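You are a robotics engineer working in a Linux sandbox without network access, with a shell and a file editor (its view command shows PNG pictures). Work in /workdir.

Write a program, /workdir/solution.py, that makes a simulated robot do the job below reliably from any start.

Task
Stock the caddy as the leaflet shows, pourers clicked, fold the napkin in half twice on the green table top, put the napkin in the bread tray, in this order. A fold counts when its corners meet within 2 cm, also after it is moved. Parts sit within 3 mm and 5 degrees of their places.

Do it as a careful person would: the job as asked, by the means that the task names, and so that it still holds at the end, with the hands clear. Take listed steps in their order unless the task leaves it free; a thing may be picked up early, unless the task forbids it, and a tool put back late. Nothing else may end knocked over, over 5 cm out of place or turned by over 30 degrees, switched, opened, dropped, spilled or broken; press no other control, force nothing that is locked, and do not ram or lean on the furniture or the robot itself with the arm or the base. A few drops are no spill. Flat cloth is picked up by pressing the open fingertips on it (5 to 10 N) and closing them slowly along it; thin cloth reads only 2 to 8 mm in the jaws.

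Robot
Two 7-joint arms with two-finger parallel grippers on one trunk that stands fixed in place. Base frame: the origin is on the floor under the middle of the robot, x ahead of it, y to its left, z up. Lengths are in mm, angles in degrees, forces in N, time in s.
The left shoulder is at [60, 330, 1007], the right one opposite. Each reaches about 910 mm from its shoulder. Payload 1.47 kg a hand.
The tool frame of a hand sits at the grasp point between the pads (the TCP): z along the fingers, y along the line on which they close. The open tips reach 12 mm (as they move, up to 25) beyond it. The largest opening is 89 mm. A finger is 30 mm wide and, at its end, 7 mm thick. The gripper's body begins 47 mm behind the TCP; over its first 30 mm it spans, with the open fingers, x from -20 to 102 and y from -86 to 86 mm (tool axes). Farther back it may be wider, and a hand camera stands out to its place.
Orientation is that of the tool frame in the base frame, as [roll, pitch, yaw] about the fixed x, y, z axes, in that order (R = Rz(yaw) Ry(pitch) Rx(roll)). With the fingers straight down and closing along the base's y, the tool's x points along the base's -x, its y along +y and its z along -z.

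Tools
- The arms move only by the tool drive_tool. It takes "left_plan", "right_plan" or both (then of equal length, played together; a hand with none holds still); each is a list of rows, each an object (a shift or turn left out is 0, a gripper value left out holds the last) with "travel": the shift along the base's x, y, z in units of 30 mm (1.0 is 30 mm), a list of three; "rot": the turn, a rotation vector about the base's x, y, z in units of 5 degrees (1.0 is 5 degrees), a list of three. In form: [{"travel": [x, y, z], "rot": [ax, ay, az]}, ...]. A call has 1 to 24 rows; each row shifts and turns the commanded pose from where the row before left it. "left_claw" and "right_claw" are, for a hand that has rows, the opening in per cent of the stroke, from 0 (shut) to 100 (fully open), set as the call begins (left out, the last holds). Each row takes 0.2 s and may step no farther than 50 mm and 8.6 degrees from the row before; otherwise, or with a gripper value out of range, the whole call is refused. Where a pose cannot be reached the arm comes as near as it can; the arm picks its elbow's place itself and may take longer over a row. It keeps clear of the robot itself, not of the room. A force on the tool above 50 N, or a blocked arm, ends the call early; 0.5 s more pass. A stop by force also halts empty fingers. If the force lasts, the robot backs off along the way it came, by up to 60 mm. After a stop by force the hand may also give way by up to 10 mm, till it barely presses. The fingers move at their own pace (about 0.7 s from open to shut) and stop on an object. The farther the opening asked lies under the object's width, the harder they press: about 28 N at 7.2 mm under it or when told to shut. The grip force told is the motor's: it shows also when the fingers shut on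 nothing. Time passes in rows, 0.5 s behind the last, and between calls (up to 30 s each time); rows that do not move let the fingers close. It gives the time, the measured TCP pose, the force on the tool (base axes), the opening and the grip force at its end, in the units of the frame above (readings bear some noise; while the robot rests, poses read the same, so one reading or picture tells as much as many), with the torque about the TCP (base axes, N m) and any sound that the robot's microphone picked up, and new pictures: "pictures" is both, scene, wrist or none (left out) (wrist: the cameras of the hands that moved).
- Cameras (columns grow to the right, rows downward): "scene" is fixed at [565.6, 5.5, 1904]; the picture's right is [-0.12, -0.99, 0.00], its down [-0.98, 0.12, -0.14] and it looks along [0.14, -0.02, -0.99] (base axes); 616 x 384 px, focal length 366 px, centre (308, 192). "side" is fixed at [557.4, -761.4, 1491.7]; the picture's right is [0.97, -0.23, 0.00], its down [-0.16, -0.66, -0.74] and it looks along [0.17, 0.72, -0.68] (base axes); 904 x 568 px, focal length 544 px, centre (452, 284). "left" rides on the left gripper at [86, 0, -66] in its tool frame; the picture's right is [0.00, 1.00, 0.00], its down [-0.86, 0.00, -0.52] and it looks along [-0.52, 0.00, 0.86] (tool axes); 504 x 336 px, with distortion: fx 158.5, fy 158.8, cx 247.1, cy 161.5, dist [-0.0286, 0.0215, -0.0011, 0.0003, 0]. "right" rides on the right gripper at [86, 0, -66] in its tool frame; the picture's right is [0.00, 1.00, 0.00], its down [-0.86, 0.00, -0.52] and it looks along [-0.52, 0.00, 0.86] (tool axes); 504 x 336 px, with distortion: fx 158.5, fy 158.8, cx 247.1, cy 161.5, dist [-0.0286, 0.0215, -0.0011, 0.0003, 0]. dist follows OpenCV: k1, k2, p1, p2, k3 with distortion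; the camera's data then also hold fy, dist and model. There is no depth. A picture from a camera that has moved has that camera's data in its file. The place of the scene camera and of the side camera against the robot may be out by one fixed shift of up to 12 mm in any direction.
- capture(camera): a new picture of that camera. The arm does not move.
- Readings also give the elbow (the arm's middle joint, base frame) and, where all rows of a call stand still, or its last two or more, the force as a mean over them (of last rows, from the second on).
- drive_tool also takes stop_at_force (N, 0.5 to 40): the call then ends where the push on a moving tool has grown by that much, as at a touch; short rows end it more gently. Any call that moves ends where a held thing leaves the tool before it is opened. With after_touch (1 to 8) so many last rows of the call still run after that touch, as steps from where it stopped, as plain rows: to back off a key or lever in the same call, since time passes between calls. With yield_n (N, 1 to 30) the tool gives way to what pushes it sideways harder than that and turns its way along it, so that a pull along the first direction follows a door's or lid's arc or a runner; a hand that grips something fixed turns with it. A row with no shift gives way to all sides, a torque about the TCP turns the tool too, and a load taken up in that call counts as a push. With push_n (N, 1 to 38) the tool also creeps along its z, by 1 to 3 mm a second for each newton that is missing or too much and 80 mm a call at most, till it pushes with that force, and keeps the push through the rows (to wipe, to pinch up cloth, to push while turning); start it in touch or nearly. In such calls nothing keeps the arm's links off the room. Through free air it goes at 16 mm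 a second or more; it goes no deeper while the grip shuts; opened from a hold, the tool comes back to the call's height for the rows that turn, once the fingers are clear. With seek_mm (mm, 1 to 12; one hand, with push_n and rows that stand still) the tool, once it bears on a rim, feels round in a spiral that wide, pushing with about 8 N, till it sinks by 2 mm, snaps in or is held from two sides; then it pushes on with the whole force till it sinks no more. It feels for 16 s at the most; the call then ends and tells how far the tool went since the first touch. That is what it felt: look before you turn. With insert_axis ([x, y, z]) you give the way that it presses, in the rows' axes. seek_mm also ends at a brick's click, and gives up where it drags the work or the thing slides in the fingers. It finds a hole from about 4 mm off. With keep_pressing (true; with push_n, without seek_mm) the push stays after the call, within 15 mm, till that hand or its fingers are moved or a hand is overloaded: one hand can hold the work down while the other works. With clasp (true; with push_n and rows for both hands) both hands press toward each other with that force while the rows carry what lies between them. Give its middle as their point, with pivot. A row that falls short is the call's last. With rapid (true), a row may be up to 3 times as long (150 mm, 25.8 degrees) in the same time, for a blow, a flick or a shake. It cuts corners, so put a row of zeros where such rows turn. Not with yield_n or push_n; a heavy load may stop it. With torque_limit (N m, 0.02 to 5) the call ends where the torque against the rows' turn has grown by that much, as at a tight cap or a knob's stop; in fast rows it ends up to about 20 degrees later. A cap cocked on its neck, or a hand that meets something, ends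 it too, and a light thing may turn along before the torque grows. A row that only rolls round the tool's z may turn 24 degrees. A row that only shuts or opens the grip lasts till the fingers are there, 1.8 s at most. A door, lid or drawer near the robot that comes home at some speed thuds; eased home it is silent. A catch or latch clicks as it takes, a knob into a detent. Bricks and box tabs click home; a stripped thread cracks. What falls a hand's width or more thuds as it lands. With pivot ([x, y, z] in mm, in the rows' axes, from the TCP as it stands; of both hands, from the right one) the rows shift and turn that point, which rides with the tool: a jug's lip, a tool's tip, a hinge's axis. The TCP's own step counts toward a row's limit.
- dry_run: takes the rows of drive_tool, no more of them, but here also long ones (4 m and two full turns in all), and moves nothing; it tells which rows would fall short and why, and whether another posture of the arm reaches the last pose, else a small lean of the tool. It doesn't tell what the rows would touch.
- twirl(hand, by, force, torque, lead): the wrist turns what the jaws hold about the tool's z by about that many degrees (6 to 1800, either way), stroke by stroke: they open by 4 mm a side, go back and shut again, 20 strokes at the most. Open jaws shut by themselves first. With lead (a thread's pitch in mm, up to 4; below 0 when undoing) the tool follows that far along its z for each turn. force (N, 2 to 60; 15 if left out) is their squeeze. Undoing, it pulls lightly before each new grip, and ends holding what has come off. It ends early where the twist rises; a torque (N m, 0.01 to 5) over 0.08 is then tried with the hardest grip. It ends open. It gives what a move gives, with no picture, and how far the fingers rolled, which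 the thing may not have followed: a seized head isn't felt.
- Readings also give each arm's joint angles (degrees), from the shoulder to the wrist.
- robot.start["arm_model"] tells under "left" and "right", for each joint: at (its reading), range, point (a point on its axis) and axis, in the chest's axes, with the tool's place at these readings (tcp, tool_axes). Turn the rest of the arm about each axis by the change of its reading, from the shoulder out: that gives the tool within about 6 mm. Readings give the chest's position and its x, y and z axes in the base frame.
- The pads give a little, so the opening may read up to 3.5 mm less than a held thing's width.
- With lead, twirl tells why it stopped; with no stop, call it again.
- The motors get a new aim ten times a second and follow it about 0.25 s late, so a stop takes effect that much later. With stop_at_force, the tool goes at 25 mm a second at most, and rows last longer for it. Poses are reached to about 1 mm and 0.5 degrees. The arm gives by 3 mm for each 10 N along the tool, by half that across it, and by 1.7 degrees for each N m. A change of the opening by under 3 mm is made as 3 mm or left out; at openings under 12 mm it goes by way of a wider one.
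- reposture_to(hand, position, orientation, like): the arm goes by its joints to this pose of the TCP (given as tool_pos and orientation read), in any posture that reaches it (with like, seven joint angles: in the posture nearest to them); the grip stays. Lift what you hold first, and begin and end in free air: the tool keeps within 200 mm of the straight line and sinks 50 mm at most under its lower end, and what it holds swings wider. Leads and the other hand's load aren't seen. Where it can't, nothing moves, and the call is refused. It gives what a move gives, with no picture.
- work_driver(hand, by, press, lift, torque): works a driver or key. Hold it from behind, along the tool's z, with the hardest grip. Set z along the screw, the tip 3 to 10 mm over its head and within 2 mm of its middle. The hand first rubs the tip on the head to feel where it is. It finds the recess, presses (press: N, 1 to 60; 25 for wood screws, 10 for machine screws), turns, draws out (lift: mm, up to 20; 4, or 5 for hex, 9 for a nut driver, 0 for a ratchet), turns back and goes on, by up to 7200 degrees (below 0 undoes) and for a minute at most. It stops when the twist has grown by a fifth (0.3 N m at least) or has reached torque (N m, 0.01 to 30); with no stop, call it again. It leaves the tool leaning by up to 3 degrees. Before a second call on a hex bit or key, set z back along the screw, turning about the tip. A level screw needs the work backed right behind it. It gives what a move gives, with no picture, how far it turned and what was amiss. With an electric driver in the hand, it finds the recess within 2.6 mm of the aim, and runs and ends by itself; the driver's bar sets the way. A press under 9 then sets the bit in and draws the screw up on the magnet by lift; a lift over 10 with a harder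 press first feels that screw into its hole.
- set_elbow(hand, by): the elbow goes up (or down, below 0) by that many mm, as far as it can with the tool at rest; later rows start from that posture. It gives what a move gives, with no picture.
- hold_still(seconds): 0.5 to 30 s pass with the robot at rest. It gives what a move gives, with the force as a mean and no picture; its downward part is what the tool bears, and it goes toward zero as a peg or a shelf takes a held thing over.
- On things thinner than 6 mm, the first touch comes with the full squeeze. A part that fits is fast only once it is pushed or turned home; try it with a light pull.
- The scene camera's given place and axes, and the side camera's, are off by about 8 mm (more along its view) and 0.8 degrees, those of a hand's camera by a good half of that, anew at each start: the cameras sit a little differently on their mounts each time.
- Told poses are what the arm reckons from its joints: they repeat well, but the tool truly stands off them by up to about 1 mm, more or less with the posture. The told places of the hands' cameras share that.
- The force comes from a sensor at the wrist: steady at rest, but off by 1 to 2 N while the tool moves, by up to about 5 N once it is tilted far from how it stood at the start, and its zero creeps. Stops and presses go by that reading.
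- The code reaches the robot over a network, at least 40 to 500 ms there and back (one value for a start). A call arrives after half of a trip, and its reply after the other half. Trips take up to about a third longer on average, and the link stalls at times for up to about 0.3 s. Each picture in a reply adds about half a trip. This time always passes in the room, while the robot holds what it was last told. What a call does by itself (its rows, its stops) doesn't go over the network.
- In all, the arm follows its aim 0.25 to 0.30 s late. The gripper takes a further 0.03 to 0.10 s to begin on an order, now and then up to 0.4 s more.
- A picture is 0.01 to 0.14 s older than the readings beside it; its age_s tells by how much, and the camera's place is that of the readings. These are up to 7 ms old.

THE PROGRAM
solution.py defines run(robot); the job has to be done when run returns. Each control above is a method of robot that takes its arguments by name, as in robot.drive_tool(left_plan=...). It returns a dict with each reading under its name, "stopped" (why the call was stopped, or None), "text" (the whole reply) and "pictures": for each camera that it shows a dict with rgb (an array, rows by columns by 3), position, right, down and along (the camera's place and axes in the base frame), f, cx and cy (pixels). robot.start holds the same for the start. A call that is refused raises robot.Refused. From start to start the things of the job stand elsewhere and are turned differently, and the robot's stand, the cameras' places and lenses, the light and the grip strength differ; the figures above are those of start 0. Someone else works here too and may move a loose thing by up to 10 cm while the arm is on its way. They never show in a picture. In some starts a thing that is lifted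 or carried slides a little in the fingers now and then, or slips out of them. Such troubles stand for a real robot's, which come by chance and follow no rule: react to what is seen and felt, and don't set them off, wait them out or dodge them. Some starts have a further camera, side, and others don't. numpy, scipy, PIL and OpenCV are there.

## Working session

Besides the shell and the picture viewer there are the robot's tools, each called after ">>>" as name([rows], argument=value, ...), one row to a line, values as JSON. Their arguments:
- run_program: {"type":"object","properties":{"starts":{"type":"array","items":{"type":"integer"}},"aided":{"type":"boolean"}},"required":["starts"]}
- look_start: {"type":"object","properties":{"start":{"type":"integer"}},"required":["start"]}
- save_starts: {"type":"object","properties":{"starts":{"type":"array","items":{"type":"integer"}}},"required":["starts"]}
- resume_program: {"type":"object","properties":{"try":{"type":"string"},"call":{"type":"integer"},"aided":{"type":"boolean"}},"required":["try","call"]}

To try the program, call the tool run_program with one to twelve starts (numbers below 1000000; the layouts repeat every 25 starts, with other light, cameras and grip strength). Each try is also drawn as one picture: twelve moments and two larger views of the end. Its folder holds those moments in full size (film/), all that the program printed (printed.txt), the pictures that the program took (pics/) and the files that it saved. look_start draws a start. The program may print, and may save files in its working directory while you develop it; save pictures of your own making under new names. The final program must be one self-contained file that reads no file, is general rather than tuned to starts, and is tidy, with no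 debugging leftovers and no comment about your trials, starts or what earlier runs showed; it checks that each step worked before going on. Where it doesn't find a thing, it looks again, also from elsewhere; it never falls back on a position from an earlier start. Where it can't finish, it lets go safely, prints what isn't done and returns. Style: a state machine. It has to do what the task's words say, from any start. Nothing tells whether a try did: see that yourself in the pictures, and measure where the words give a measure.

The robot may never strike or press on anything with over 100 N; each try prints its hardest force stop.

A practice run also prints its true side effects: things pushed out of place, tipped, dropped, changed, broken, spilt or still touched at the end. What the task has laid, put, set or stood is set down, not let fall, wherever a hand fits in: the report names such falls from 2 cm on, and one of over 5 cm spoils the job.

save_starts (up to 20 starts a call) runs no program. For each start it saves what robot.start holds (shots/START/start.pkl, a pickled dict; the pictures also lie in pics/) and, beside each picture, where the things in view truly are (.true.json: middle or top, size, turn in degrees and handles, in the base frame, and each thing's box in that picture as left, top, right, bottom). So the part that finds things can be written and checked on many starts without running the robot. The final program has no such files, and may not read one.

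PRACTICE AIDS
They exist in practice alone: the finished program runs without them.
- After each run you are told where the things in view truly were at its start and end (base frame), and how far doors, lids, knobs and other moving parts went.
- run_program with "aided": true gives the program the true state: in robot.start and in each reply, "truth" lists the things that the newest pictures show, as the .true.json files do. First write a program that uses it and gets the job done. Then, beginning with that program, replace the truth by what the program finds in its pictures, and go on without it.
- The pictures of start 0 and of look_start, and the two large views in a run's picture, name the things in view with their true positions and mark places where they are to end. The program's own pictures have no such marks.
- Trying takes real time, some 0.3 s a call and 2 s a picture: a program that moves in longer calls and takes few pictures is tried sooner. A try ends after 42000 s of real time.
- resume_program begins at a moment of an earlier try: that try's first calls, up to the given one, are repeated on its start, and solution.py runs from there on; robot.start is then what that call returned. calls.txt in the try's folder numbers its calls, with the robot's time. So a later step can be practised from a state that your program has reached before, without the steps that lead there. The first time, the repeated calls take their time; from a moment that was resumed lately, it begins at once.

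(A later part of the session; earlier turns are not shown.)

View /workdir/view/sides0.png

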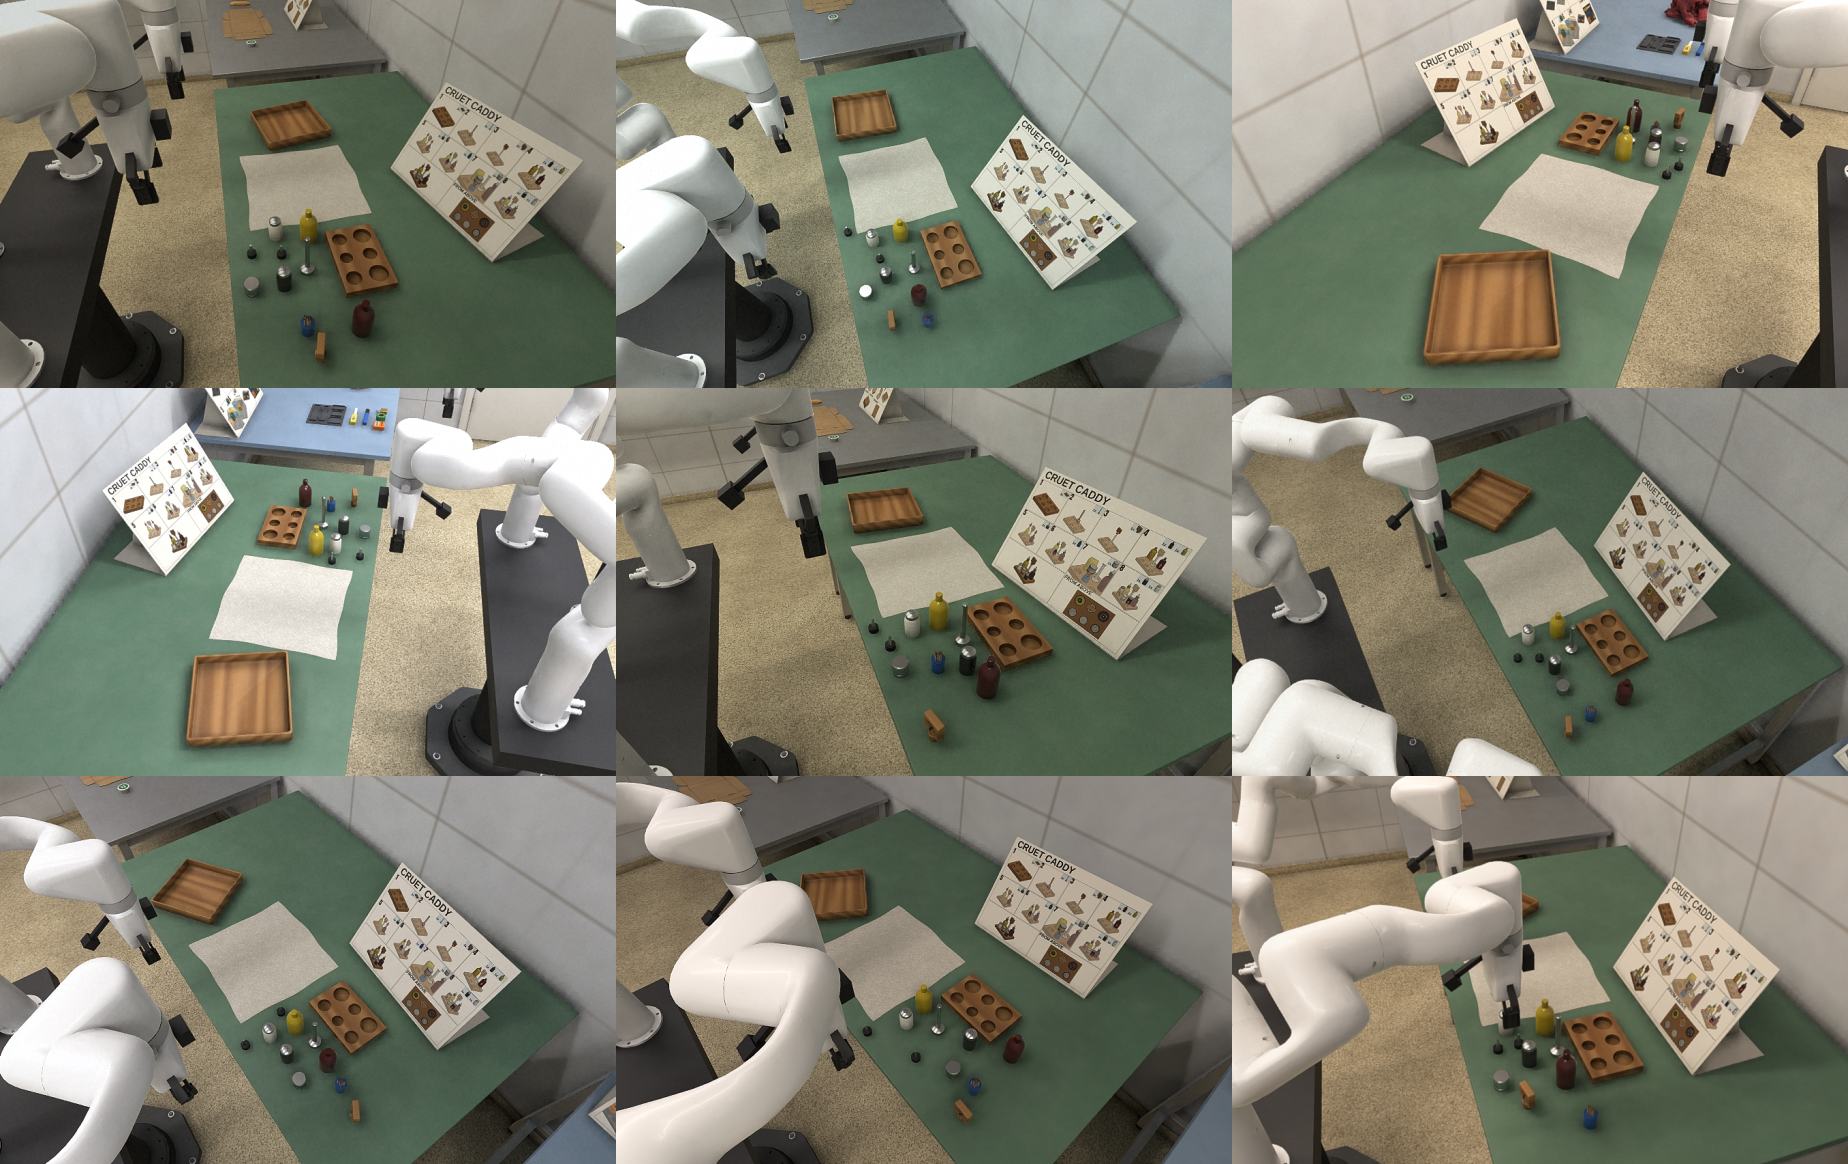

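View /workdir/view/scenes1.png

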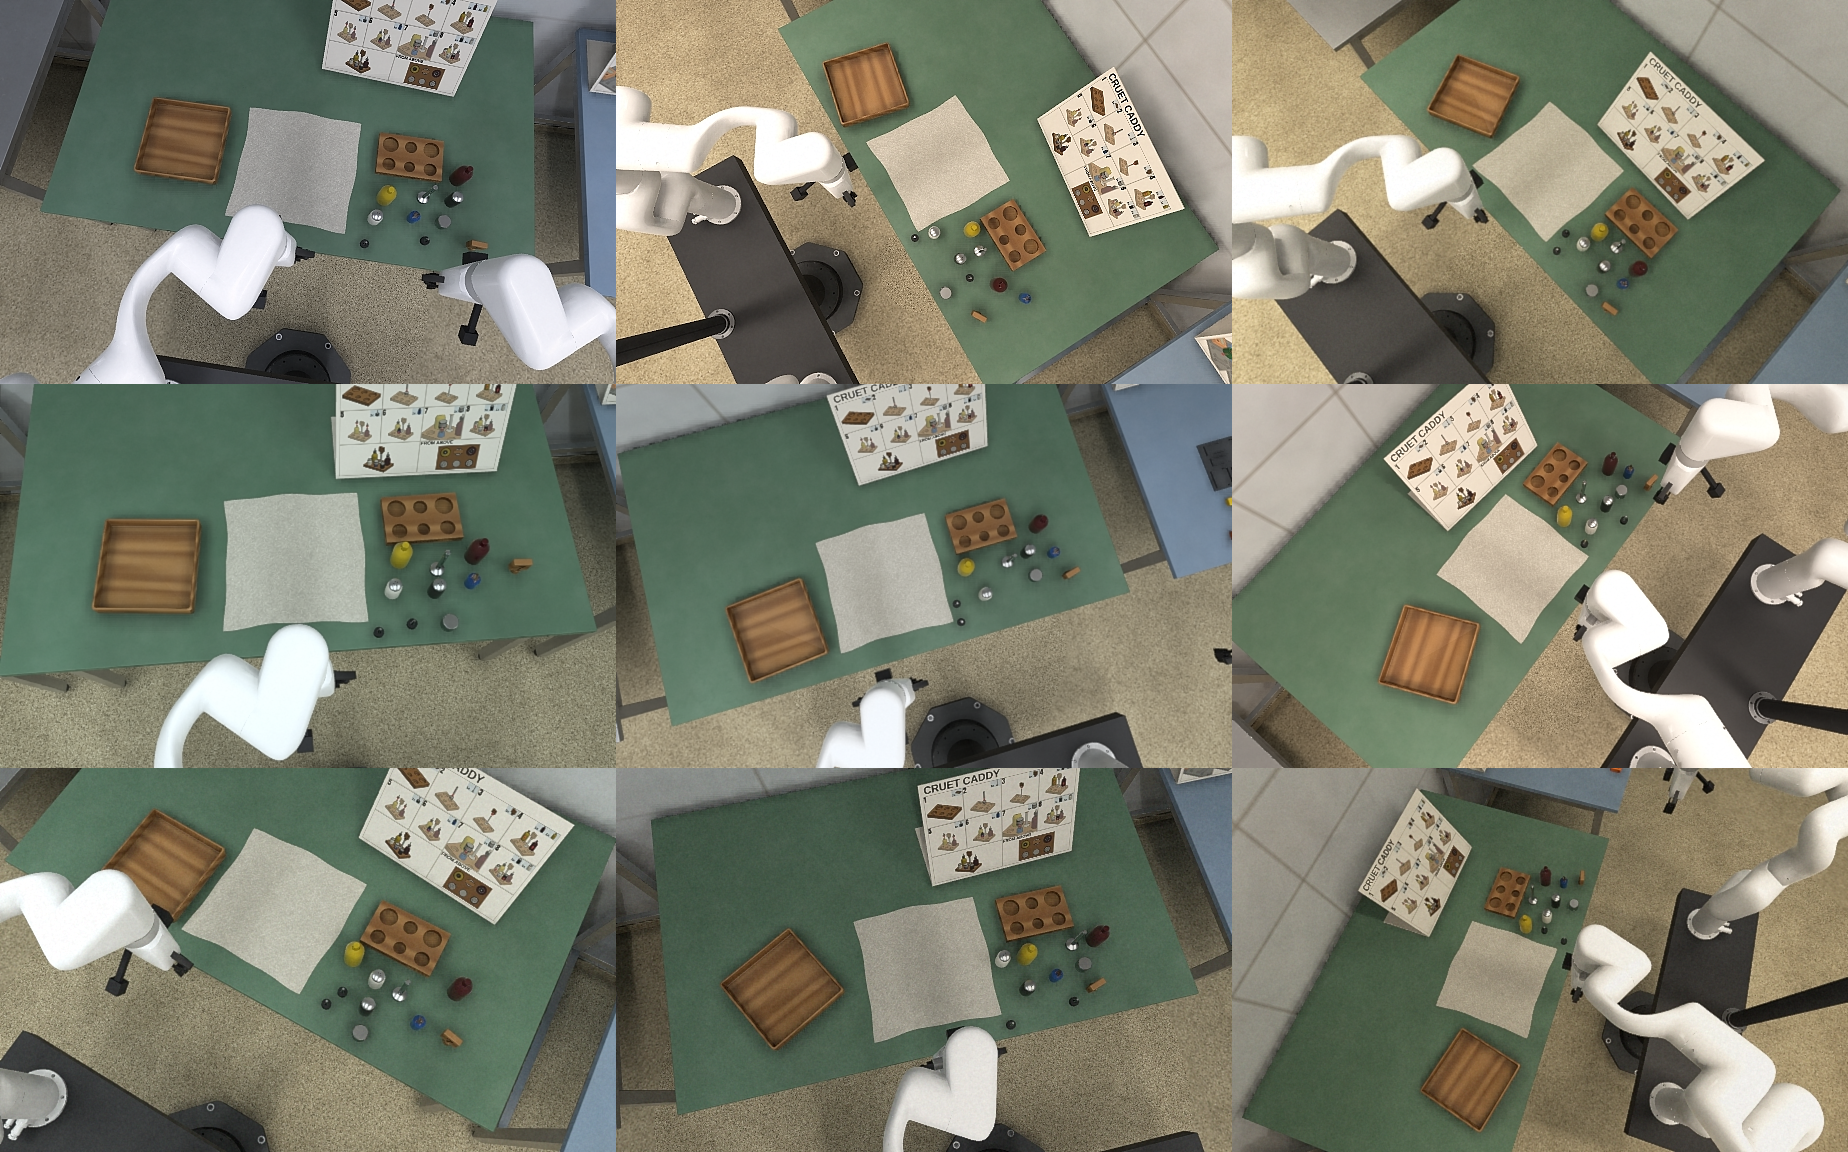

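```bash
cd /workdir; cat > dev/base.py <<'E'
import numpy as np, cv2, pickle, math
from scipy.spatial.transform import Rotation as Rot
def rpy(o): return Rot.from_euler('xyz',o,degrees=True).as_matrix()
def grip_frame(heading=0.,tilt=0.,flip=False):
    R=np.diag([1.,-1.,-1.]) if flip else np.diag([-1.,1.,-1.])
    return Rot.from_euler('z',heading,degrees=True).as_matrix()@Rot.from_euler('y',-tilt,degrees=True).as_matrix()@R
class H:
    def __init__(s,robot): s.r=robot; s.last=robot.start
    def pose(s,h): return np.array(s.last[h+'_tool_pos'],float), rpy(s.last[h+'_orientation'])
    def rows(s,h,p,R,step=40,turn=7.5):
        p0,R0=s.pose(h); d=np.array(p,float)-p0; rv=Rot.from_matrix(R@R0.T).as_rotvec(degrees=True)
        n=int(max(1,np.ceil(np.linalg.norm(d)/step),np.ceil(np.linalg.norm(rv)/turn)))
        return [{'travel':(d/n/30).tolist(),'rot':(rv/n/5).tolist()}]*n
    def go(s,h,p,R,claw=None,pictures=None,step=40,**k):
        rows=s.rows(h,p,R,step)
        while rows:
            a={h+'_plan':rows[:24]}; rows=rows[24:]
            if claw is not None: a[h+'_claw']=claw
            if pictures and not rows: a['pictures']=pictures
            s.last=s.r.drive_tool(**a,**k)
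            if s.last['stopped']: print('STOP',s.last['stopped']); break
        p1,R1=s.pose(h)
        print(h,'t',s.last['t'],'err',np.round(p1-p,1),round(np.degrees(Rot.from_matrix(R1@R.T).magnitude()),2),s.last[h+'_joint angles'],s.last[h+'_ft_force'],s.last[h+'_finger_gap'])
        return s.last
E
cat dev/base.py > solution.py; cat >> solution.py <<'E'
def run(robot):
    h=H(robot); shots=[]
    def snap(c,tag):
        r=robot.capture(camera=c); 
        shots.append((tag,c,r)); 
    r=h.go('right',[500,-250,1050],grip_frame(0,0)); print(r['text'])
    print(robot.dry_run(right_plan=h.rows('right',[838,-225,850],grip_frame(0,0),4000,700))['text'])
    print(robot.dry_run(right_plan=h.rows('right',[838,-225,850],grip_frame(0,25),4000,700))['text'])
    # leaflet
    h.go('right',[780,-230,1000],grip_frame(0,25)); snap('right','leaf0')
    h.go('right',[880,-230,990],grip_frame(0,45)); snap('right','leaf1'); snap('side','leaf1')
    h.go('right',[600,-250,1000],grip_frame(0,0))
    for a in (90,180):
        h.go('right',[600,-250,1000],grip_frame(a,0))
    snap('side','flip')
    h.go('right',[600,-250,950],grip_frame(0,30,True)); snap('right','top0'); snap('side','top0')
    h.go('right',[770,-225,900],grip_frame(0,30,True)); snap('right','top1')
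    h.go('right',[790,-225,830],grip_frame(0,30,True)); snap('right','top2'); snap('side','top2')
    h.go('right',[790,-225,950],grip_frame(0,30,True))
    h.go('right',[640,-400,900],grip_frame(0,30,True)); snap('right','top3')
    h.go('right',[560,-170,880],grip_frame(0,30,True)); snap('right','top4')
    h.go('right',[500,-250,1050],grip_frame(0,0,True))
    # left camera looks at the right hand
    h.go('left',[500,-20,1050],grip_frame(-90,60)); snap('left','hand0')
    h.go('right',[500,-250,1050],grip_frame(90,0)); snap('left','hand1')
    h.go('right',[500,-250,1050],grip_frame(90,0),claw=50); snap('left','hand2')
    r=h.go('right',[500,-250,1050],grip_frame(90,0),claw=0); snap('left','hand3');snap('right','hand3')
    print(shots[-1][2]['text'])
    pickle.dump(shots,open('explore.pkl','wb'))
E
```

```text
(no output)
```

>>> run_program(starts=[0])

```text
start 0: the program ran to its end; ended at 24 s after 35 calls; force stops 0; side effects: none; picture: runs/003_start0/film.png
truly, at the start (base frame, mm): oil bottle middle [706.0, -123.0, 790.0], turned -102.0 degrees; number stand middle [679.0, -226.0, 800.0], turned -114.0 degrees; vinegar bottle middle [758.0, -397.0, 790.0], turned -83.0 degrees; salt shaker middle [623.0, -99.0, 772.0], turned -64.0 degrees; toothpick pot middle [645.0, -377.0, 767.0], turned -102.0 degrees; pepper shaker middle [618.0, -257.0, 772.0], turned -88.0 degrees; toothpick cover middle [543.0, -253.0, 756.0], turned -99.0 degrees; table number middle [658.0, -436.0, 769.0], turned -109.0 degrees; pourer middle [626.0, -168.0, 760.0], turned -90.0 degrees; pourer middle [554.0, -150.0, 760.0], turned -65.0 degrees; napkin middle [735.0, 99.0, 740.0], its own corners [[561.0, 279.0, 741.0], [559.0, -65.0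, 741.0], [900.0, -73.0, 741.0], [903.0, 270.0, 741.0]], 100% lying open; green table top top [925.0, 100.0, 740.0], turned -90.0 degrees; bread tray top [760.0, 420.0, 746.0], turned -80.0 degrees
truly, at the end (base frame, mm): oil bottle middle [706.0, -123.0, 790.0], turned -102.0 degrees; number stand middle [679.0, -226.0, 800.0], turned -114.0 degrees; vinegar bottle middle [758.0, -397.0, 790.0], turned -83.0 degrees; salt shaker middle [623.0, -99.0, 772.0], turned -64.0 degrees; toothpick pot middle [645.0, -377.0, 767.0], turned -102.0 degrees; pepper shaker middle [618.0, -257.0, 772.0], turned -88.0 degrees; toothpick cover middle [543.0, -253.0, 756.0], turned -99.0 degrees; table number middle [658.0, -436.0, 769.0], turned -109.0 degrees; pourer middle [626.0, -168.0, 760.0], turned -90.0 degrees; pourer middle [554.0, -150.0, 760.0], turned -65.0 degrees; napkin middle [735.0, 99.0, 740.0], its own corners [[561.0, 279.0, 741.0], [559.0, -65.0, 741.0], [900.0, -73.0, 741.0], [903.0, 270.0, 741.0]], 100% lying open; green table top top [925.0, 100.0, 740.0], turned -90.0 degrees; bread tray top [760.0, 420.0, 746.0], turned -80.0 degrees; cruet caddy middle [810.0, -225.0, 751.0], turned -90.0 degrees
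, -0.2, -179.9]
right_ft_force: [-0.2, 0.0, -0.1]
right_moment: [0.01, -0.05, -0.01]
right_finger_gap: 88.7
right_finger_force: 0.1
right_joint angles: [89.3, -20.8, -67.9, 109.2, -19.5, 79.8, -153.6]
right_elbow: [107.9, -415.9, 1287.9]
right joints allow a turn about the tool's z of: [340.0, -50.0]
chest position: [-0.0, 0.1, 1006.9]
chest axes: [[1.0, 0.0, 0.0], [0.0, 1.0, 0.0], [0.0, 0.0, 1.0]]
right hand would fall short: row 1 (row 1: joint 1 at its end (1 is at the shoulder); short by 86.0 mm and 0.0 degrees; no clear posture reaches the last pose from here; it does with the tool turned by [0.0, -30.0, 0.0] degrees about the base axes)
every row is in reach
right t 3.5 err [-0.3 -0.2  1.5] 0.22 [154.5, -46.0, -123.4, 71.3, -50.5, 59.5, -148.1] [0.4, 0.3, 0.4] 88.7
right t 4.9 err [ 0.4  0.  -2. ] 0.37 [163.4, -57.0, -133.6, 59.4, -65.6, 37.8, -140.8] [0.0, -0.2, -0.7] 88.7
right t 7.3 err [0.1 0.2 0.9] 0.79 [133.2, -28.3, -110.4, 93.9, -27.6, 76.6, -153.3] [-0.1, 0.3, 0.5] 88.7
right t 9.3 err [ 0.5 -0.8 -0.5] 44.1 [139.5, -84.2, -59.0, 88.0, -84.6, 121.1, -175.4] [0.3, -0.6, 0.1] 88.7
right t 10.1 err [-0.3 -0.3 -1.4] 133.9 [143.9, -90.6, -51.7, 87.8, -92.1, 128.5, -175.3] [0.2, 0.7, -0.1] 88.7
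right t 11.0 err [-0.3 -1.2 49.1] 135.67 [143.8, -90.5, -51.8, 87.7, -92.1, 128.5, -175.3] [0.2, -0.1, -0.2] 88.7
right t 11.9 err [-170.3  -26.1   99.1] 135.67 [143.8, -90.5, -51.8, 87.7, -92.1, 128.5, -175.3] [0.3, 0.1, -0.1] 88.7
right t 12.8 err [-190.3  -26.1  169.1] 135.67 [143.8, -90.5, -51.8, 87.7, -92.1, 128.5, -175.3] [0.6, 0.2, 0.0] 88.7
right t 13.8 err [-190.3  -26.1   49.1] 135.67 [143.8, -90.5, -51.8, 87.7, -92.1, 128.5, -175.3] [0.2, 0.2, -0.2] 88.7
right t 14.6 err [-40.3 148.9  99.1] 135.67 [143.8, -90.5, -51.8, 87.7, -92.1, 128.5, -175.3] [0.5, 0.0, 0.0] 88.7
right t 15.5 err [ 39.7 -81.1 119.1] 135.67 [143.8, -90.5, -51.8, 87.7, -92.1, 128.5, -175.3] [0.4, 0.2, 0.0] 88.7
right t 16.4 err [ 99.7  -1.1 -50.9] 134.0 [143.8, -90.5, -51.8, 87.7, -92.1, 128.5, -175.3] [0.1, 0.1, 0.2] 88.7
left t 20.2 err [-10.9  29.3   5. ] 17.82 [143.4, -115.4, -51.1, 122.7, -89.8, 84.0, -175.5] [0.8, -1.7, 1.6] 88.7
right t 21.1 err [ 99.7  -1.4 -50.9] 44.0 [143.8, -90.4, -51.8, 87.7, -92.1, 128.5, -175.3] [0.3, 0.1, -0.3] 88.7
right t 22.5 err [ 99.7  -1.4 -50.9] 44.0 [143.8, -90.4, -51.8, 87.7, -92.1, 128.5, -175.3] [0.4, -0.1, -0.3] 44.8
right t 23.9 err [ 99.7  -1.4 -50.9] 44.0 [143.8, -90.4, -51.8, 87.7, -92.1, 128.5, -175.3] [0.4, -0.1, -0.2] 0.0
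taken
```

```bash
cd /workdir; ls runs/003_start0 runs/003_start0/pics | head -30; head -5 runs/003_start0/calls.txt; sed -i 's/for a in (90,180):/for a in (-90,-180):/; s/grip_frame(90,0)/grip_frame(-90,0)/g' solution.py; sed -i 's/h.go(.left.,\[500,-20,1050\],grip_frame(-90,60))/h.go("left",[500,-40,1030],grip_frame(-90,55))/' solution.py; grep -n left solution.py
```

```text
runs/003_start0:
calls.txt
explore.pkl
film
film.png
pics
printed.txt
solution.py

runs/003_start0/pics:
000_left.json
000_left.png
000_right.json
000_right.png
000_scene.json
000_scene.png
000_side.json
000_side.png
005_right.json
005_right.png
007_right.json
007_right.png
008_side.json
008_side.png
014_side.json
014_side.png
016_right.json
016_right.png
017_side.json
017_side.png
1 1.2 s drive_tool
2 1.3 s dry_run
3 1.3 s dry_run
4 3.5 s drive_tool
5 3.6 s capture
47:    # left camera looks at the right hand
48:    h.go("left",[500,-40,1030],grip_frame(-90,55)); snap('left','hand0')
49:    h.go('right',[500,-250,1050],grip_frame(-90,0)); snap('left','hand1')
50:    h.go('right',[500,-250,1050],grip_frame(-90,0),claw=50); snap('left','hand2')
51:    r=h.go('right',[500,-250,1050],grip_frame(-90,0),claw=0); snap('left','hand3');snap('right','hand3')
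```

>>> run_program(starts=[0])

```text
start 0: the program ran to its end; ended at 37 s after 35 calls; force stops 0; side effects: none; picture: runs/004_start0/film.png
truly, at the start (base frame, mm): oil bottle middle [706.0, -123.0, 790.0], turned -102.0 degrees; number stand middle [679.0, -226.0, 800.0], turned -114.0 degrees; vinegar bottle middle [758.0, -397.0, 790.0], turned -83.0 degrees; salt shaker middle [623.0, -99.0, 772.0], turned -64.0 degrees; toothpick pot middle [645.0, -377.0, 767.0], turned -102.0 degrees; pepper shaker middle [618.0, -257.0, 772.0], turned -88.0 degrees; toothpick cover middle [543.0, -253.0, 756.0], turned -99.0 degrees; table number middle [658.0, -436.0, 769.0], turned -109.0 degrees; pourer middle [626.0, -168.0, 760.0], turned -90.0 degrees; pourer middle [554.0, -150.0, 760.0], turned -65.0 degrees; napkin middle [735.0, 99.0, 740.0], its own corners [[561.0, 279.0, 741.0], [559.0, -65.0, 741.0], [900.0, -73.0, 741.0], [903.0, 270.0, 741.0]], 100% lying open; green table top top [925.0, 100.0, 740.0], turned -90.0 degrees; bread tray top [760.0, 420.0, 746.0], turned -80.0 degrees
truly, at the end (base frame, mm): oil bottle middle [706.0, -123.0, 790.0], turned -102.0 degrees; number stand middle [679.0, -226.0, 800.0], turned -114.0 degrees; vinegar bottle middle [758.0, -397.0, 790.0], turned -83.0 degrees; salt shaker middle [623.0, -99.0, 772.0], turned -64.0 degrees; toothpick pot middle [645.0, -377.0, 767.0], turned -102.0 degrees; pepper shaker middle [618.0, -257.0, 772.0], turned -88.0 degrees; toothpick cover middle [543.0, -253.0, 756.0], turned -99.0 degrees; table number middle [658.0, -436.0, 769.0], turned -109.0 degrees; pourer middle [626.0, -168.0, 760.0], turned -90.0 degrees; pourer middle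 [554.0, -150.0, 760.0], turned -65.0 degrees; napkin middle [735.0, 99.0, 740.0], its own corners [[561.0, 279.0, 741.0], [559.0, -65.0, 741.0], [900.0, -73.0, 741.0], [903.0, 270.0, 741.0]], 100% lying open; green table top top [925.0, 100.0, 740.0], turned -90.0 degrees; bread tray top [760.0, 420.0, 746.0], turned -80.0 degrees; cruet caddy middle [810.0, -225.0, 751.0], turned -90.0 degrees
right_tool_pos: [499.8, -249.6, 1050.8]
right_orientation: [-180.0, -0.2, -179.9]
right_ft_force: [-0.2, 0.0, -0.1]
right_moment: [0.01, -0.05, -0.01]
right_finger_gap: 88.7
right_finger_force: 0.1
right_joint angles: [89.3, -20.8, -67.9, 109.2, -19.5, 79.8, -153.6]
right_elbow: [107.9, -415.9, 1287.9]
right joints allow a turn about the tool's z of: [340.0, -50.0]
chest position: [-0.0, 0.1, 1006.9]
chest axes: [[1.0, 0.0, 0.0], [0.0, 1.0, 0.0], [0.0, 0.0, 1.0]]
right hand would fall short: row 1 (row 1: joint 1 at its end (1 is at the shoulder); short by 86.0 mm and 0.0 degrees; no clear posture reaches the last pose from here; it does with the tool turned by [0.0, -30.0, 0.0] degrees about the base axes)
every row is in reach
right t 3.5 err [-0.3 -0.2  1.5] 0.22 [154.5, -46.0, -123.4, 71.3, -50.5, 59.5, -148.1] [0.4, 0.3, 0.4] 88.7
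right t 4.9 err [-0.3  0.2 -1.7] 0.34 [163.5, -56.6, -134.0, 59.8, -65.5, 37.6, -140.8] [0.1, -0.1, -0.8] 88.7
right t 7.3 err [ 0.  -0.2  0.6] 0.37 [133.0, -29.0, -109.9, 93.5, -27.8, 77.1, -152.8] [0.2, -0.3, -0.1] 88.7
right t 10.3 err [ 0.2 -0.2 -1. ] 0.1 [143.0, -21.3, -125.6, 93.9, -17.9, 74.1, -69.4] [0.6, 0.3, -0.5] 88.7
right t 13.5 err [ 0.2 -0.4  0.2] 0.37 [150.6, -17.8, -135.9, 94.5, -12.8, 72.7, 16.9] [0.4, 0.0, -0.3] 88.7
right t 15.0 err [-0.1  0.4  1. ] 0.22 [140.9, 0.1, -132.3, 132.0, -13.9, 18.7, 20.8] [0.3, 0.1, -0.5] 88.7
right t 17.5 err [-0.3 -0.2 -0.1] 0.22 [157.6, -42.3, -139.5, 88.7, -52.9, 34.9, 41.9] [0.3, 0.2, -0.1] 88.7
right t 18.8 err [ 0.3 -0.3 -0.5] 0.22 [160.3, -52.9, -141.8, 82.6, -61.1, 32.5, 45.4] [0.4, -0.2, -0.3] 88.7
right t 21.1 err [ 0.1  0.5 -1.2] 0.2 [156.0, -45.4, -131.8, 79.4, -53.1, 44.8, 37.3] [0.0, -0.5, 0.1] 88.7
right t 22.9 err [-1.   1.1  0.6] 0.33 [112.7, -24.1, -120.8, 124.0, -45.4, 17.8, 24.4] [0.1, 0.6, -0.2] 88.7
right t 25.0 err [ 1.  -1.1  0.8] 0.4 [140.9, -10.6, -124.2, 134.0, -58.8, 18.8, 67.3] [0.4, 0.0, -0.3] 88.7
right t 27.0 err [-0.6  0.2 -0.4] 0.28 [93.8, -25.5, -69.7, 109.1, -23.8, 81.2, 30.0] [-0.2, 0.1, 0.0] 88.7
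left t 30.8 err [-8.8 32.2  6.9] 16.93 [143.3, -109.8, -55.9, 120.2, -88.3, 81.5, -175.4] [0.6, -2.0, 1.9] 88.7
right t 34.1 err [-0.7  0.5 -0.5] 0.24 [107.4, -45.5, -69.0, 107.1, -41.6, 92.2, -45.8] [0.2, -0.1, -0.1] 88.7
right t 35.5 err [ 0.4 -0.8 -0.3] 0.36 [107.0, -45.5, -68.9, 107.4, -41.9, 91.8, -45.8] [0.1, -0.2, -0.1] 44.8
right t 37.1 err [-0.2  0.6  0.4] 0.44 [107.7, -45.2, -69.3, 106.7, -41.4, 92.5, -46.3] [0.1, -0.2, -0.2] 0.0
taken
```

```bash
cd /workdir; cat > dev/mont.py <<'E'
import pickle,sys,numpy as np
from PIL import Image, ImageDraw
def mont(ims,cols,name,labels=None):
    w=max(i.shape[1] for i in ims);h=max(i.shape[0] for i in ims)
    rows=(len(ims)+cols-1)//cols
    M=Image.new('RGB',(w*cols,h*rows))
    d=ImageDraw.Draw(M)
    for k,i in enumerate(ims):
        M.paste(Image.fromarray(np.ascontiguousarray(i)),((k%cols)*w,(k//cols)*h))
        if labels: d.text(((k%cols)*w+3,(k//cols)*h+3),str(labels[k]),fill=(255,255,0))
    M.save(f'/workdir/view/{name}.png')
def up(im,k):
    return np.array(Image.fromarray(np.ascontiguousarray(im)).resize((int(im.shape[1]*k),int(im.shape[0]*k)),Image.LANCZOS))
E
python3 -c "
import sys; sys.path.insert(0,'dev')
from mont import *
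S=pickle.load(open('runs/004_start0/explore.pkl','rb'))
W=[(t,r['pictures'][c]['rgb']) for t,c,r in S if c!='side']
print([t for t,_ in W])
mont([up(i,1.8) for t,i in W[1:7]],2,'a',[t for t,i in W[1:7]])
mont([up(i,1.8) for t,i in W[8:]],2,'b',[t for t,i in W[8:]])
print(S[0][2].keys())
"
```

```text
['leaf0', 'leaf1', 'top0', 'top1', 'top2', 'top3', 'top4', 'hand0', 'hand1', 'hand2', 'hand3', 'hand3']
dict_keys(['stopped', 'text', 'taken', 'pictures'])
```

View /workdir/view/a.png

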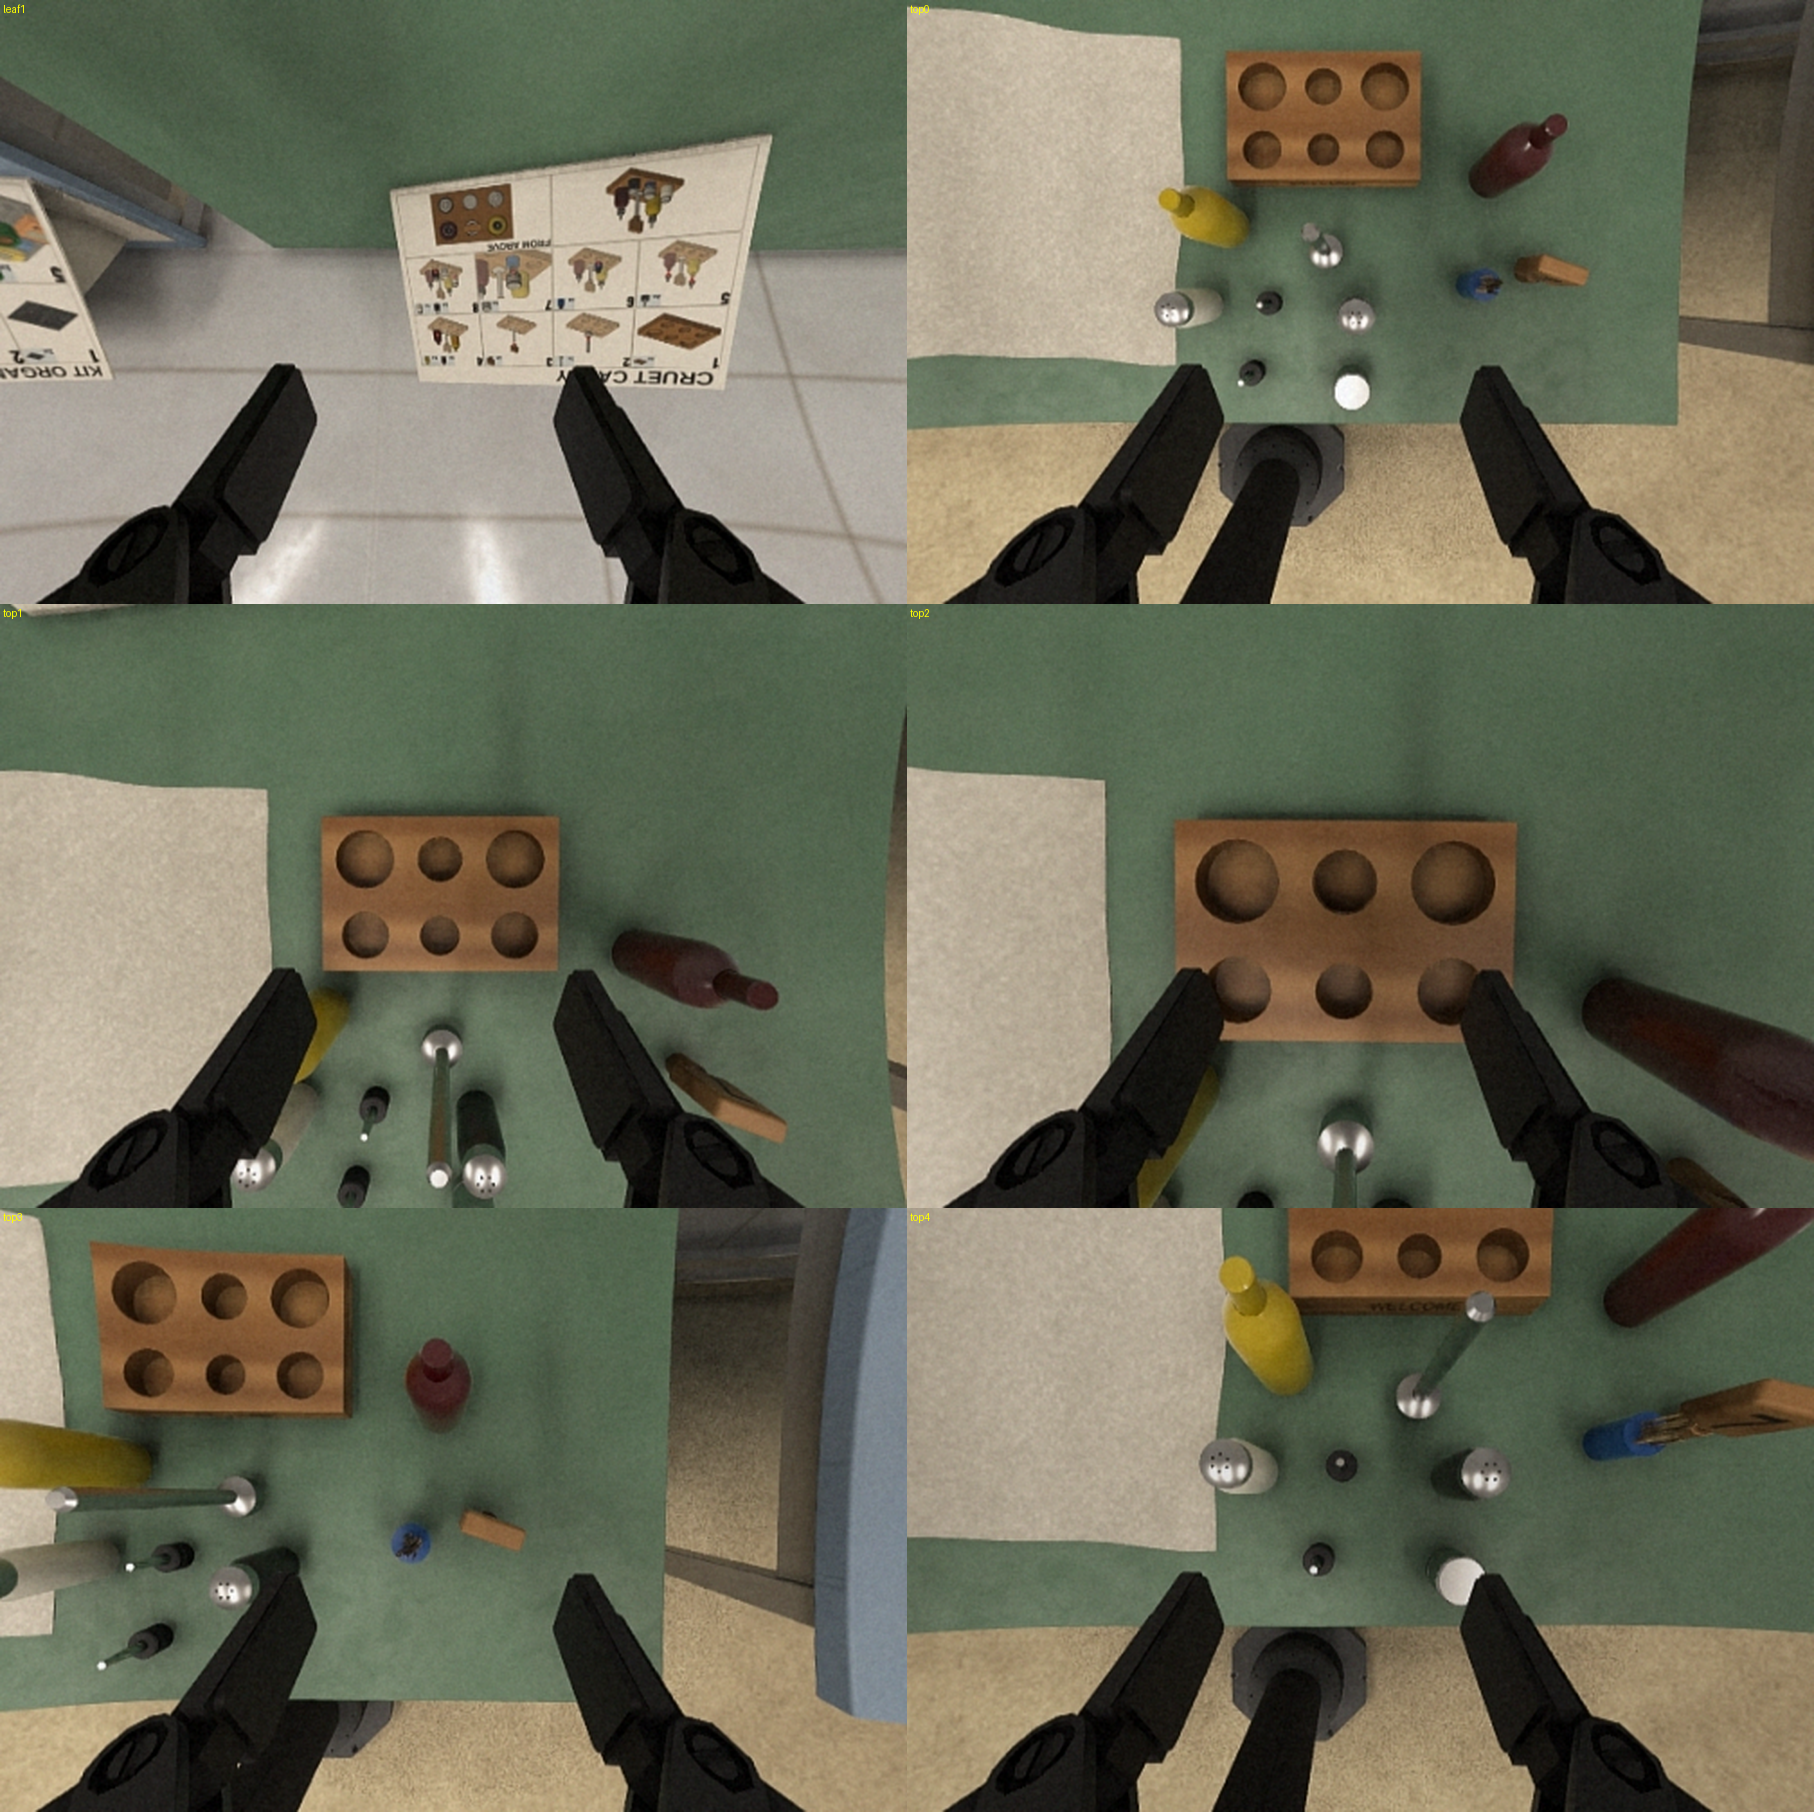

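View /workdir/view/b.png

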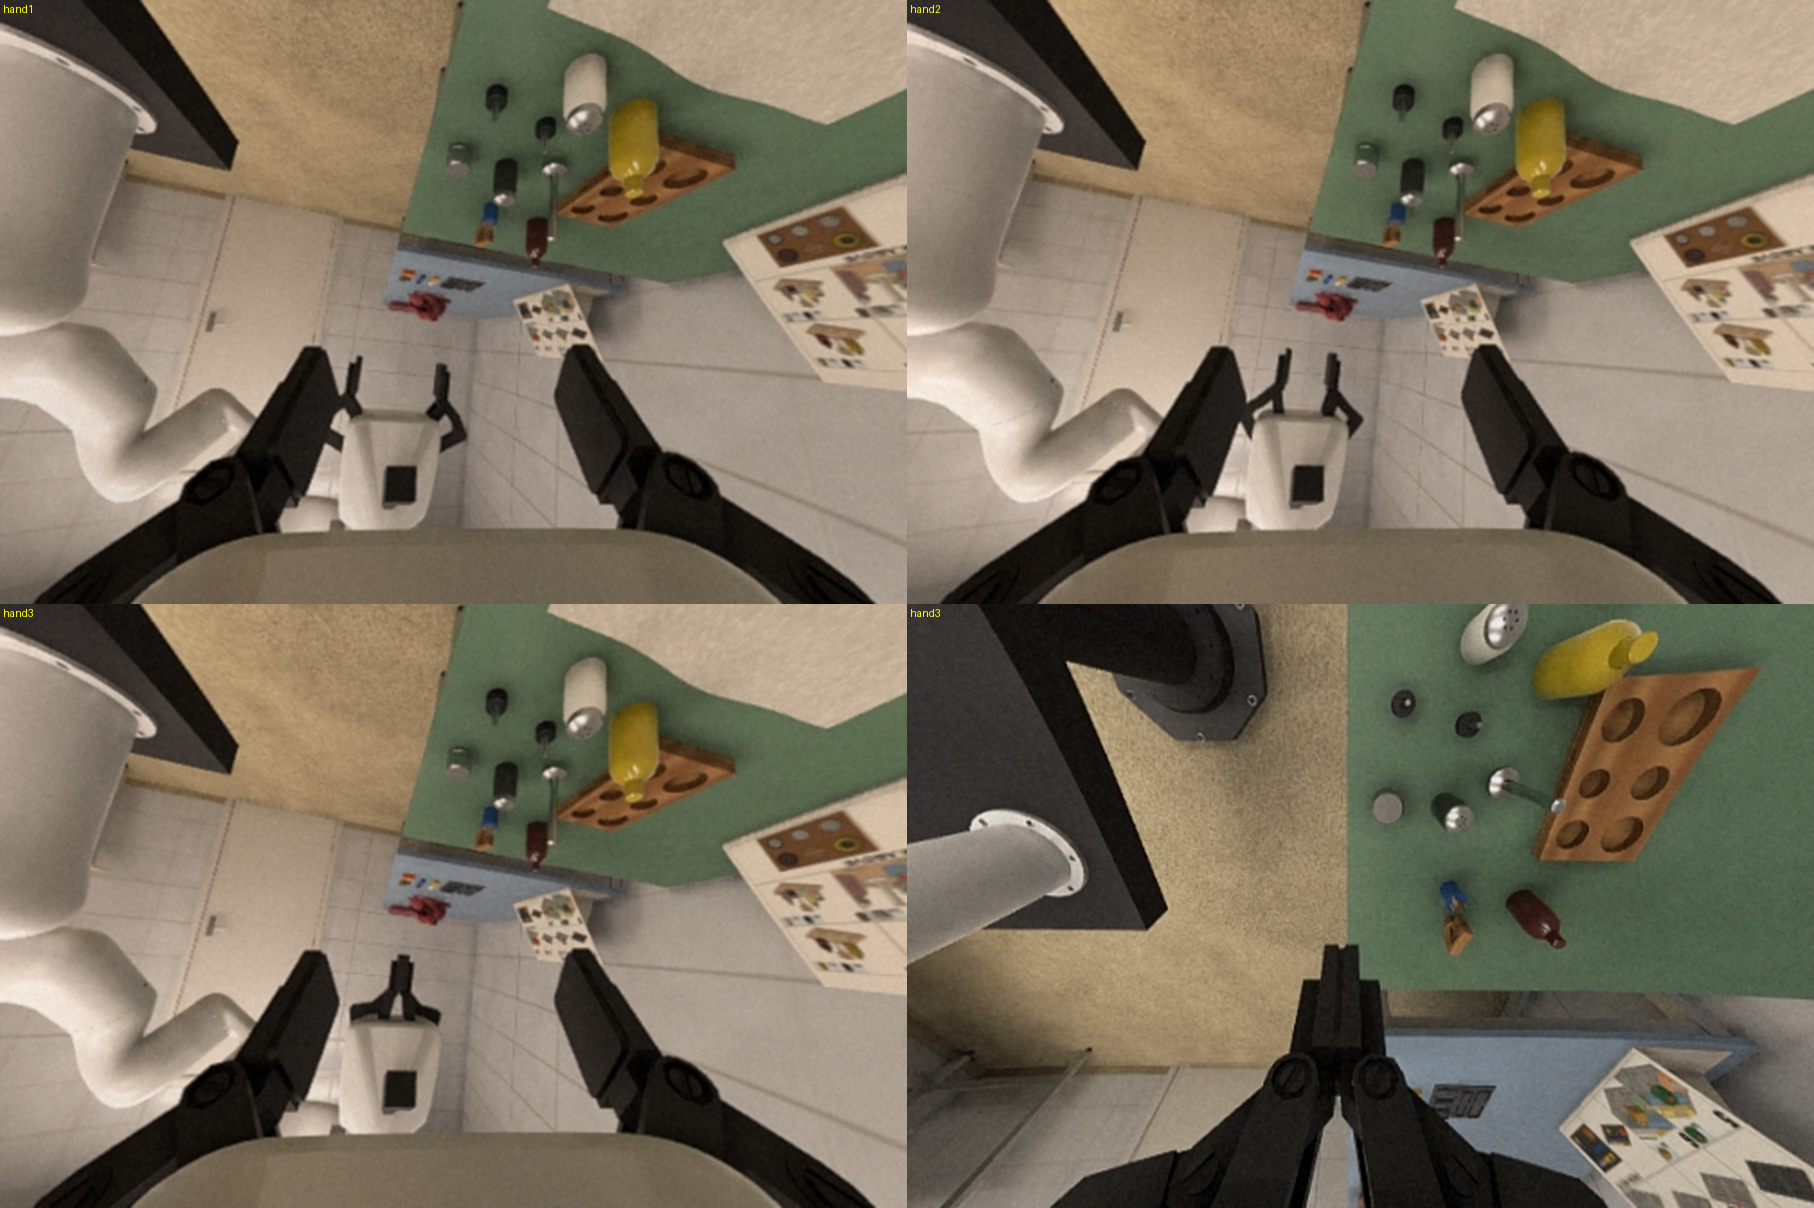

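```bash
cd /workdir; cat > dev/base.py <<'E'
import numpy as np, cv2, pickle, math
from scipy.spatial.transform import Rotation as Rot
def rpy(o): return Rot.from_euler('xyz',o,degrees=True).as_matrix()
def gf(heading=0.,tilt=0.,flip=True):
    R=np.diag([1.,-1.,-1.]) if flip else np.diag([-1.,1.,-1.])
    return Rot.from_euler('z',heading,degrees=True).as_matrix()@Rot.from_euler('y',-tilt,degrees=True).as_matrix()@R
class H:
    def __init__(s,robot):
        s.r=robot; s.last=robot.start; s.shots=[]
        s.cmd={h:s.pose(h) for h in ('left','right')}
    def pose(s,h): return np.array(s.last[h+'_tool_pos'],float), rpy(s.last[h+'_orientation'])
    def sync(s):
        s.cmd={h:s.pose(h) for h in ('left','right')}
    def path(s,ways,step=40,turn=7.5,claw=None,tail=0,quiet=False,**k):
        # ways: {hand:[(p,R),...]}
        rows={h:[] for h in ways}
        cur={h:s.cmd[h] for h in ways}
        for i in range(len(next(iter(ways.values())))):
            n=1;D={}
            for h in ways:
                p,R=ways[h][i]; p=np.array(p,float)
                if R is None: R=cur[h][1]
                d=p-cur[h][0]; rv=Rot.from_matrix(R@cur[h][1].T).as_rotvec(degrees=True)
                n=int(max(n,np.ceil(np.linalg.norm(d)/step),np.ceil(np.linalg.norm(rv)/turn))); D[h]=(d,rv); cur[h]=(p,R)
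            for h in ways: rows[h]+=[{'travel':(D[h][0]/n/30).tolist(),'rot':(D[h][1]/n/5).tolist()}]*n
        for h in ways: rows[h]+=[{'travel':[0,0,0]}]*tail
        N=len(rows[h])
        for i in range(0,N,24):
            a={h+'_plan':rows[h][i:i+24] for h in ways}
            if claw is not None:
                for h in ways: a[h+'_claw']=claw
            s.last=s.r.drive_tool(**a,**k)
            if s.last['stopped']: print('STOP',s.last['stopped']); break
        for h in ways:
            p1,R1=s.pose(h)
            if not quiet: print(h[0],'t',s.last['t'],'p',np.round(p1,1),'err',np.round(p1-cur[h][0],1),round(np.degrees(Rot.from_matrix(R1@cur[h][1].T).magnitude()),2),'F',s.last[h+'_ft_force'],'gap',s.last[h+'_finger_gap'],s.last[h+'_finger_force'])
            s.cmd[h]=cur[h]
            if s.last['stopped'] or k.get('push_n') or np.linalg.norm(p1-cur[h][0])>8: s.cmd[h]=(p1,cur[h][1])
        return s.last
    def go(s,h,p,R=None,**k): return s.path({h:[(p,R)]},**k)
    def stay(s,hs,n=1,**k): return s.path({h:[s.cmd[h]] for h in hs},tail=n-1,**k)
    def snap(s,c,tag=''):
        r=s.r.capture(camera=c); s.shots.append((tag,c,r,s.last))
        for t in r.get('truth',[]) or []:
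            if t['name']=='napkin': print('  nap',tag,t.get('own_corners'),t.get('lies_open'),t.get('top_z'))
        return r
    def save(s): pickle.dump([(t,c,r,{k:v for k,v in l.items() if k!='pictures'}) for t,c,r,l in s.shots],open('explore.pkl','wb'))
E
cat dev/base.py > solution.py; cat >> solution.py <<'E'
def run(robot):
    h=H(robot); B=('left','right')
    h.path({'left':[([480,260,950],gf(-90,0,False)),([480,260,950],gf(-170,0,False)),([572,256,800],gf(0,0))],
            'right':[([450,-150,950],gf(-90,0,False)),([450,-100,950],gf(-170,0,False)),([572,-45,800],gf(0,0))]},claw=40)
    print(h.last['text'])
    h.stay(B,3)
    h.snap('left','above'); h.snap('right','above')
    h.path({'left':[([572,256,768],None)],'right':[([572,-45,768],None)]})
    r=h.stay(B,6,push_n=7); print(r['text'][:300])
    h.snap('left','press')
    for c in (30,20,10,0): h.stay(B,2,push_n=7,claw=c)
    h.snap('left','pinch');h.snap('right','pinch')
    h.path({'left':[([560,256,800],None)],'right':[([560,-45,800],None)]},step=15)
    h.snap('left','lift');h.snap('side','lift')
    h.path({'left':[([410,256,800],None)],'right':[([410,-45,800],None)]},step=20)
    h.snap('scene','drag')
    h.path({'left':[([500,256,850],gf(0,10)),([600,256,870],gf(0,25))],'right':[([500,-45,850],gf(0,10)),([600,-45,870],gf(0,25))]},step=15)
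    h.snap('left','mid');h.snap('side','mid')
    h.path({'left':[([690,256,820],gf(0,40)),([735,256,775],gf(0,45))],'right':[([690,-45,820],gf(0,40)),([735,-45,775],gf(0,45))]},step=15)
    h.snap('left','end');h.snap('side','end')
    h.stay(B,3,claw=40)
    h.path({'left':[([735,256,870],gf(0,30))],'right':[([735,-45,870],gf(0,30))]},step=15)
    h.snap('left','after');h.snap('right','after');h.snap('side','after')
    h.save()
E
```

```text
(no output)
```

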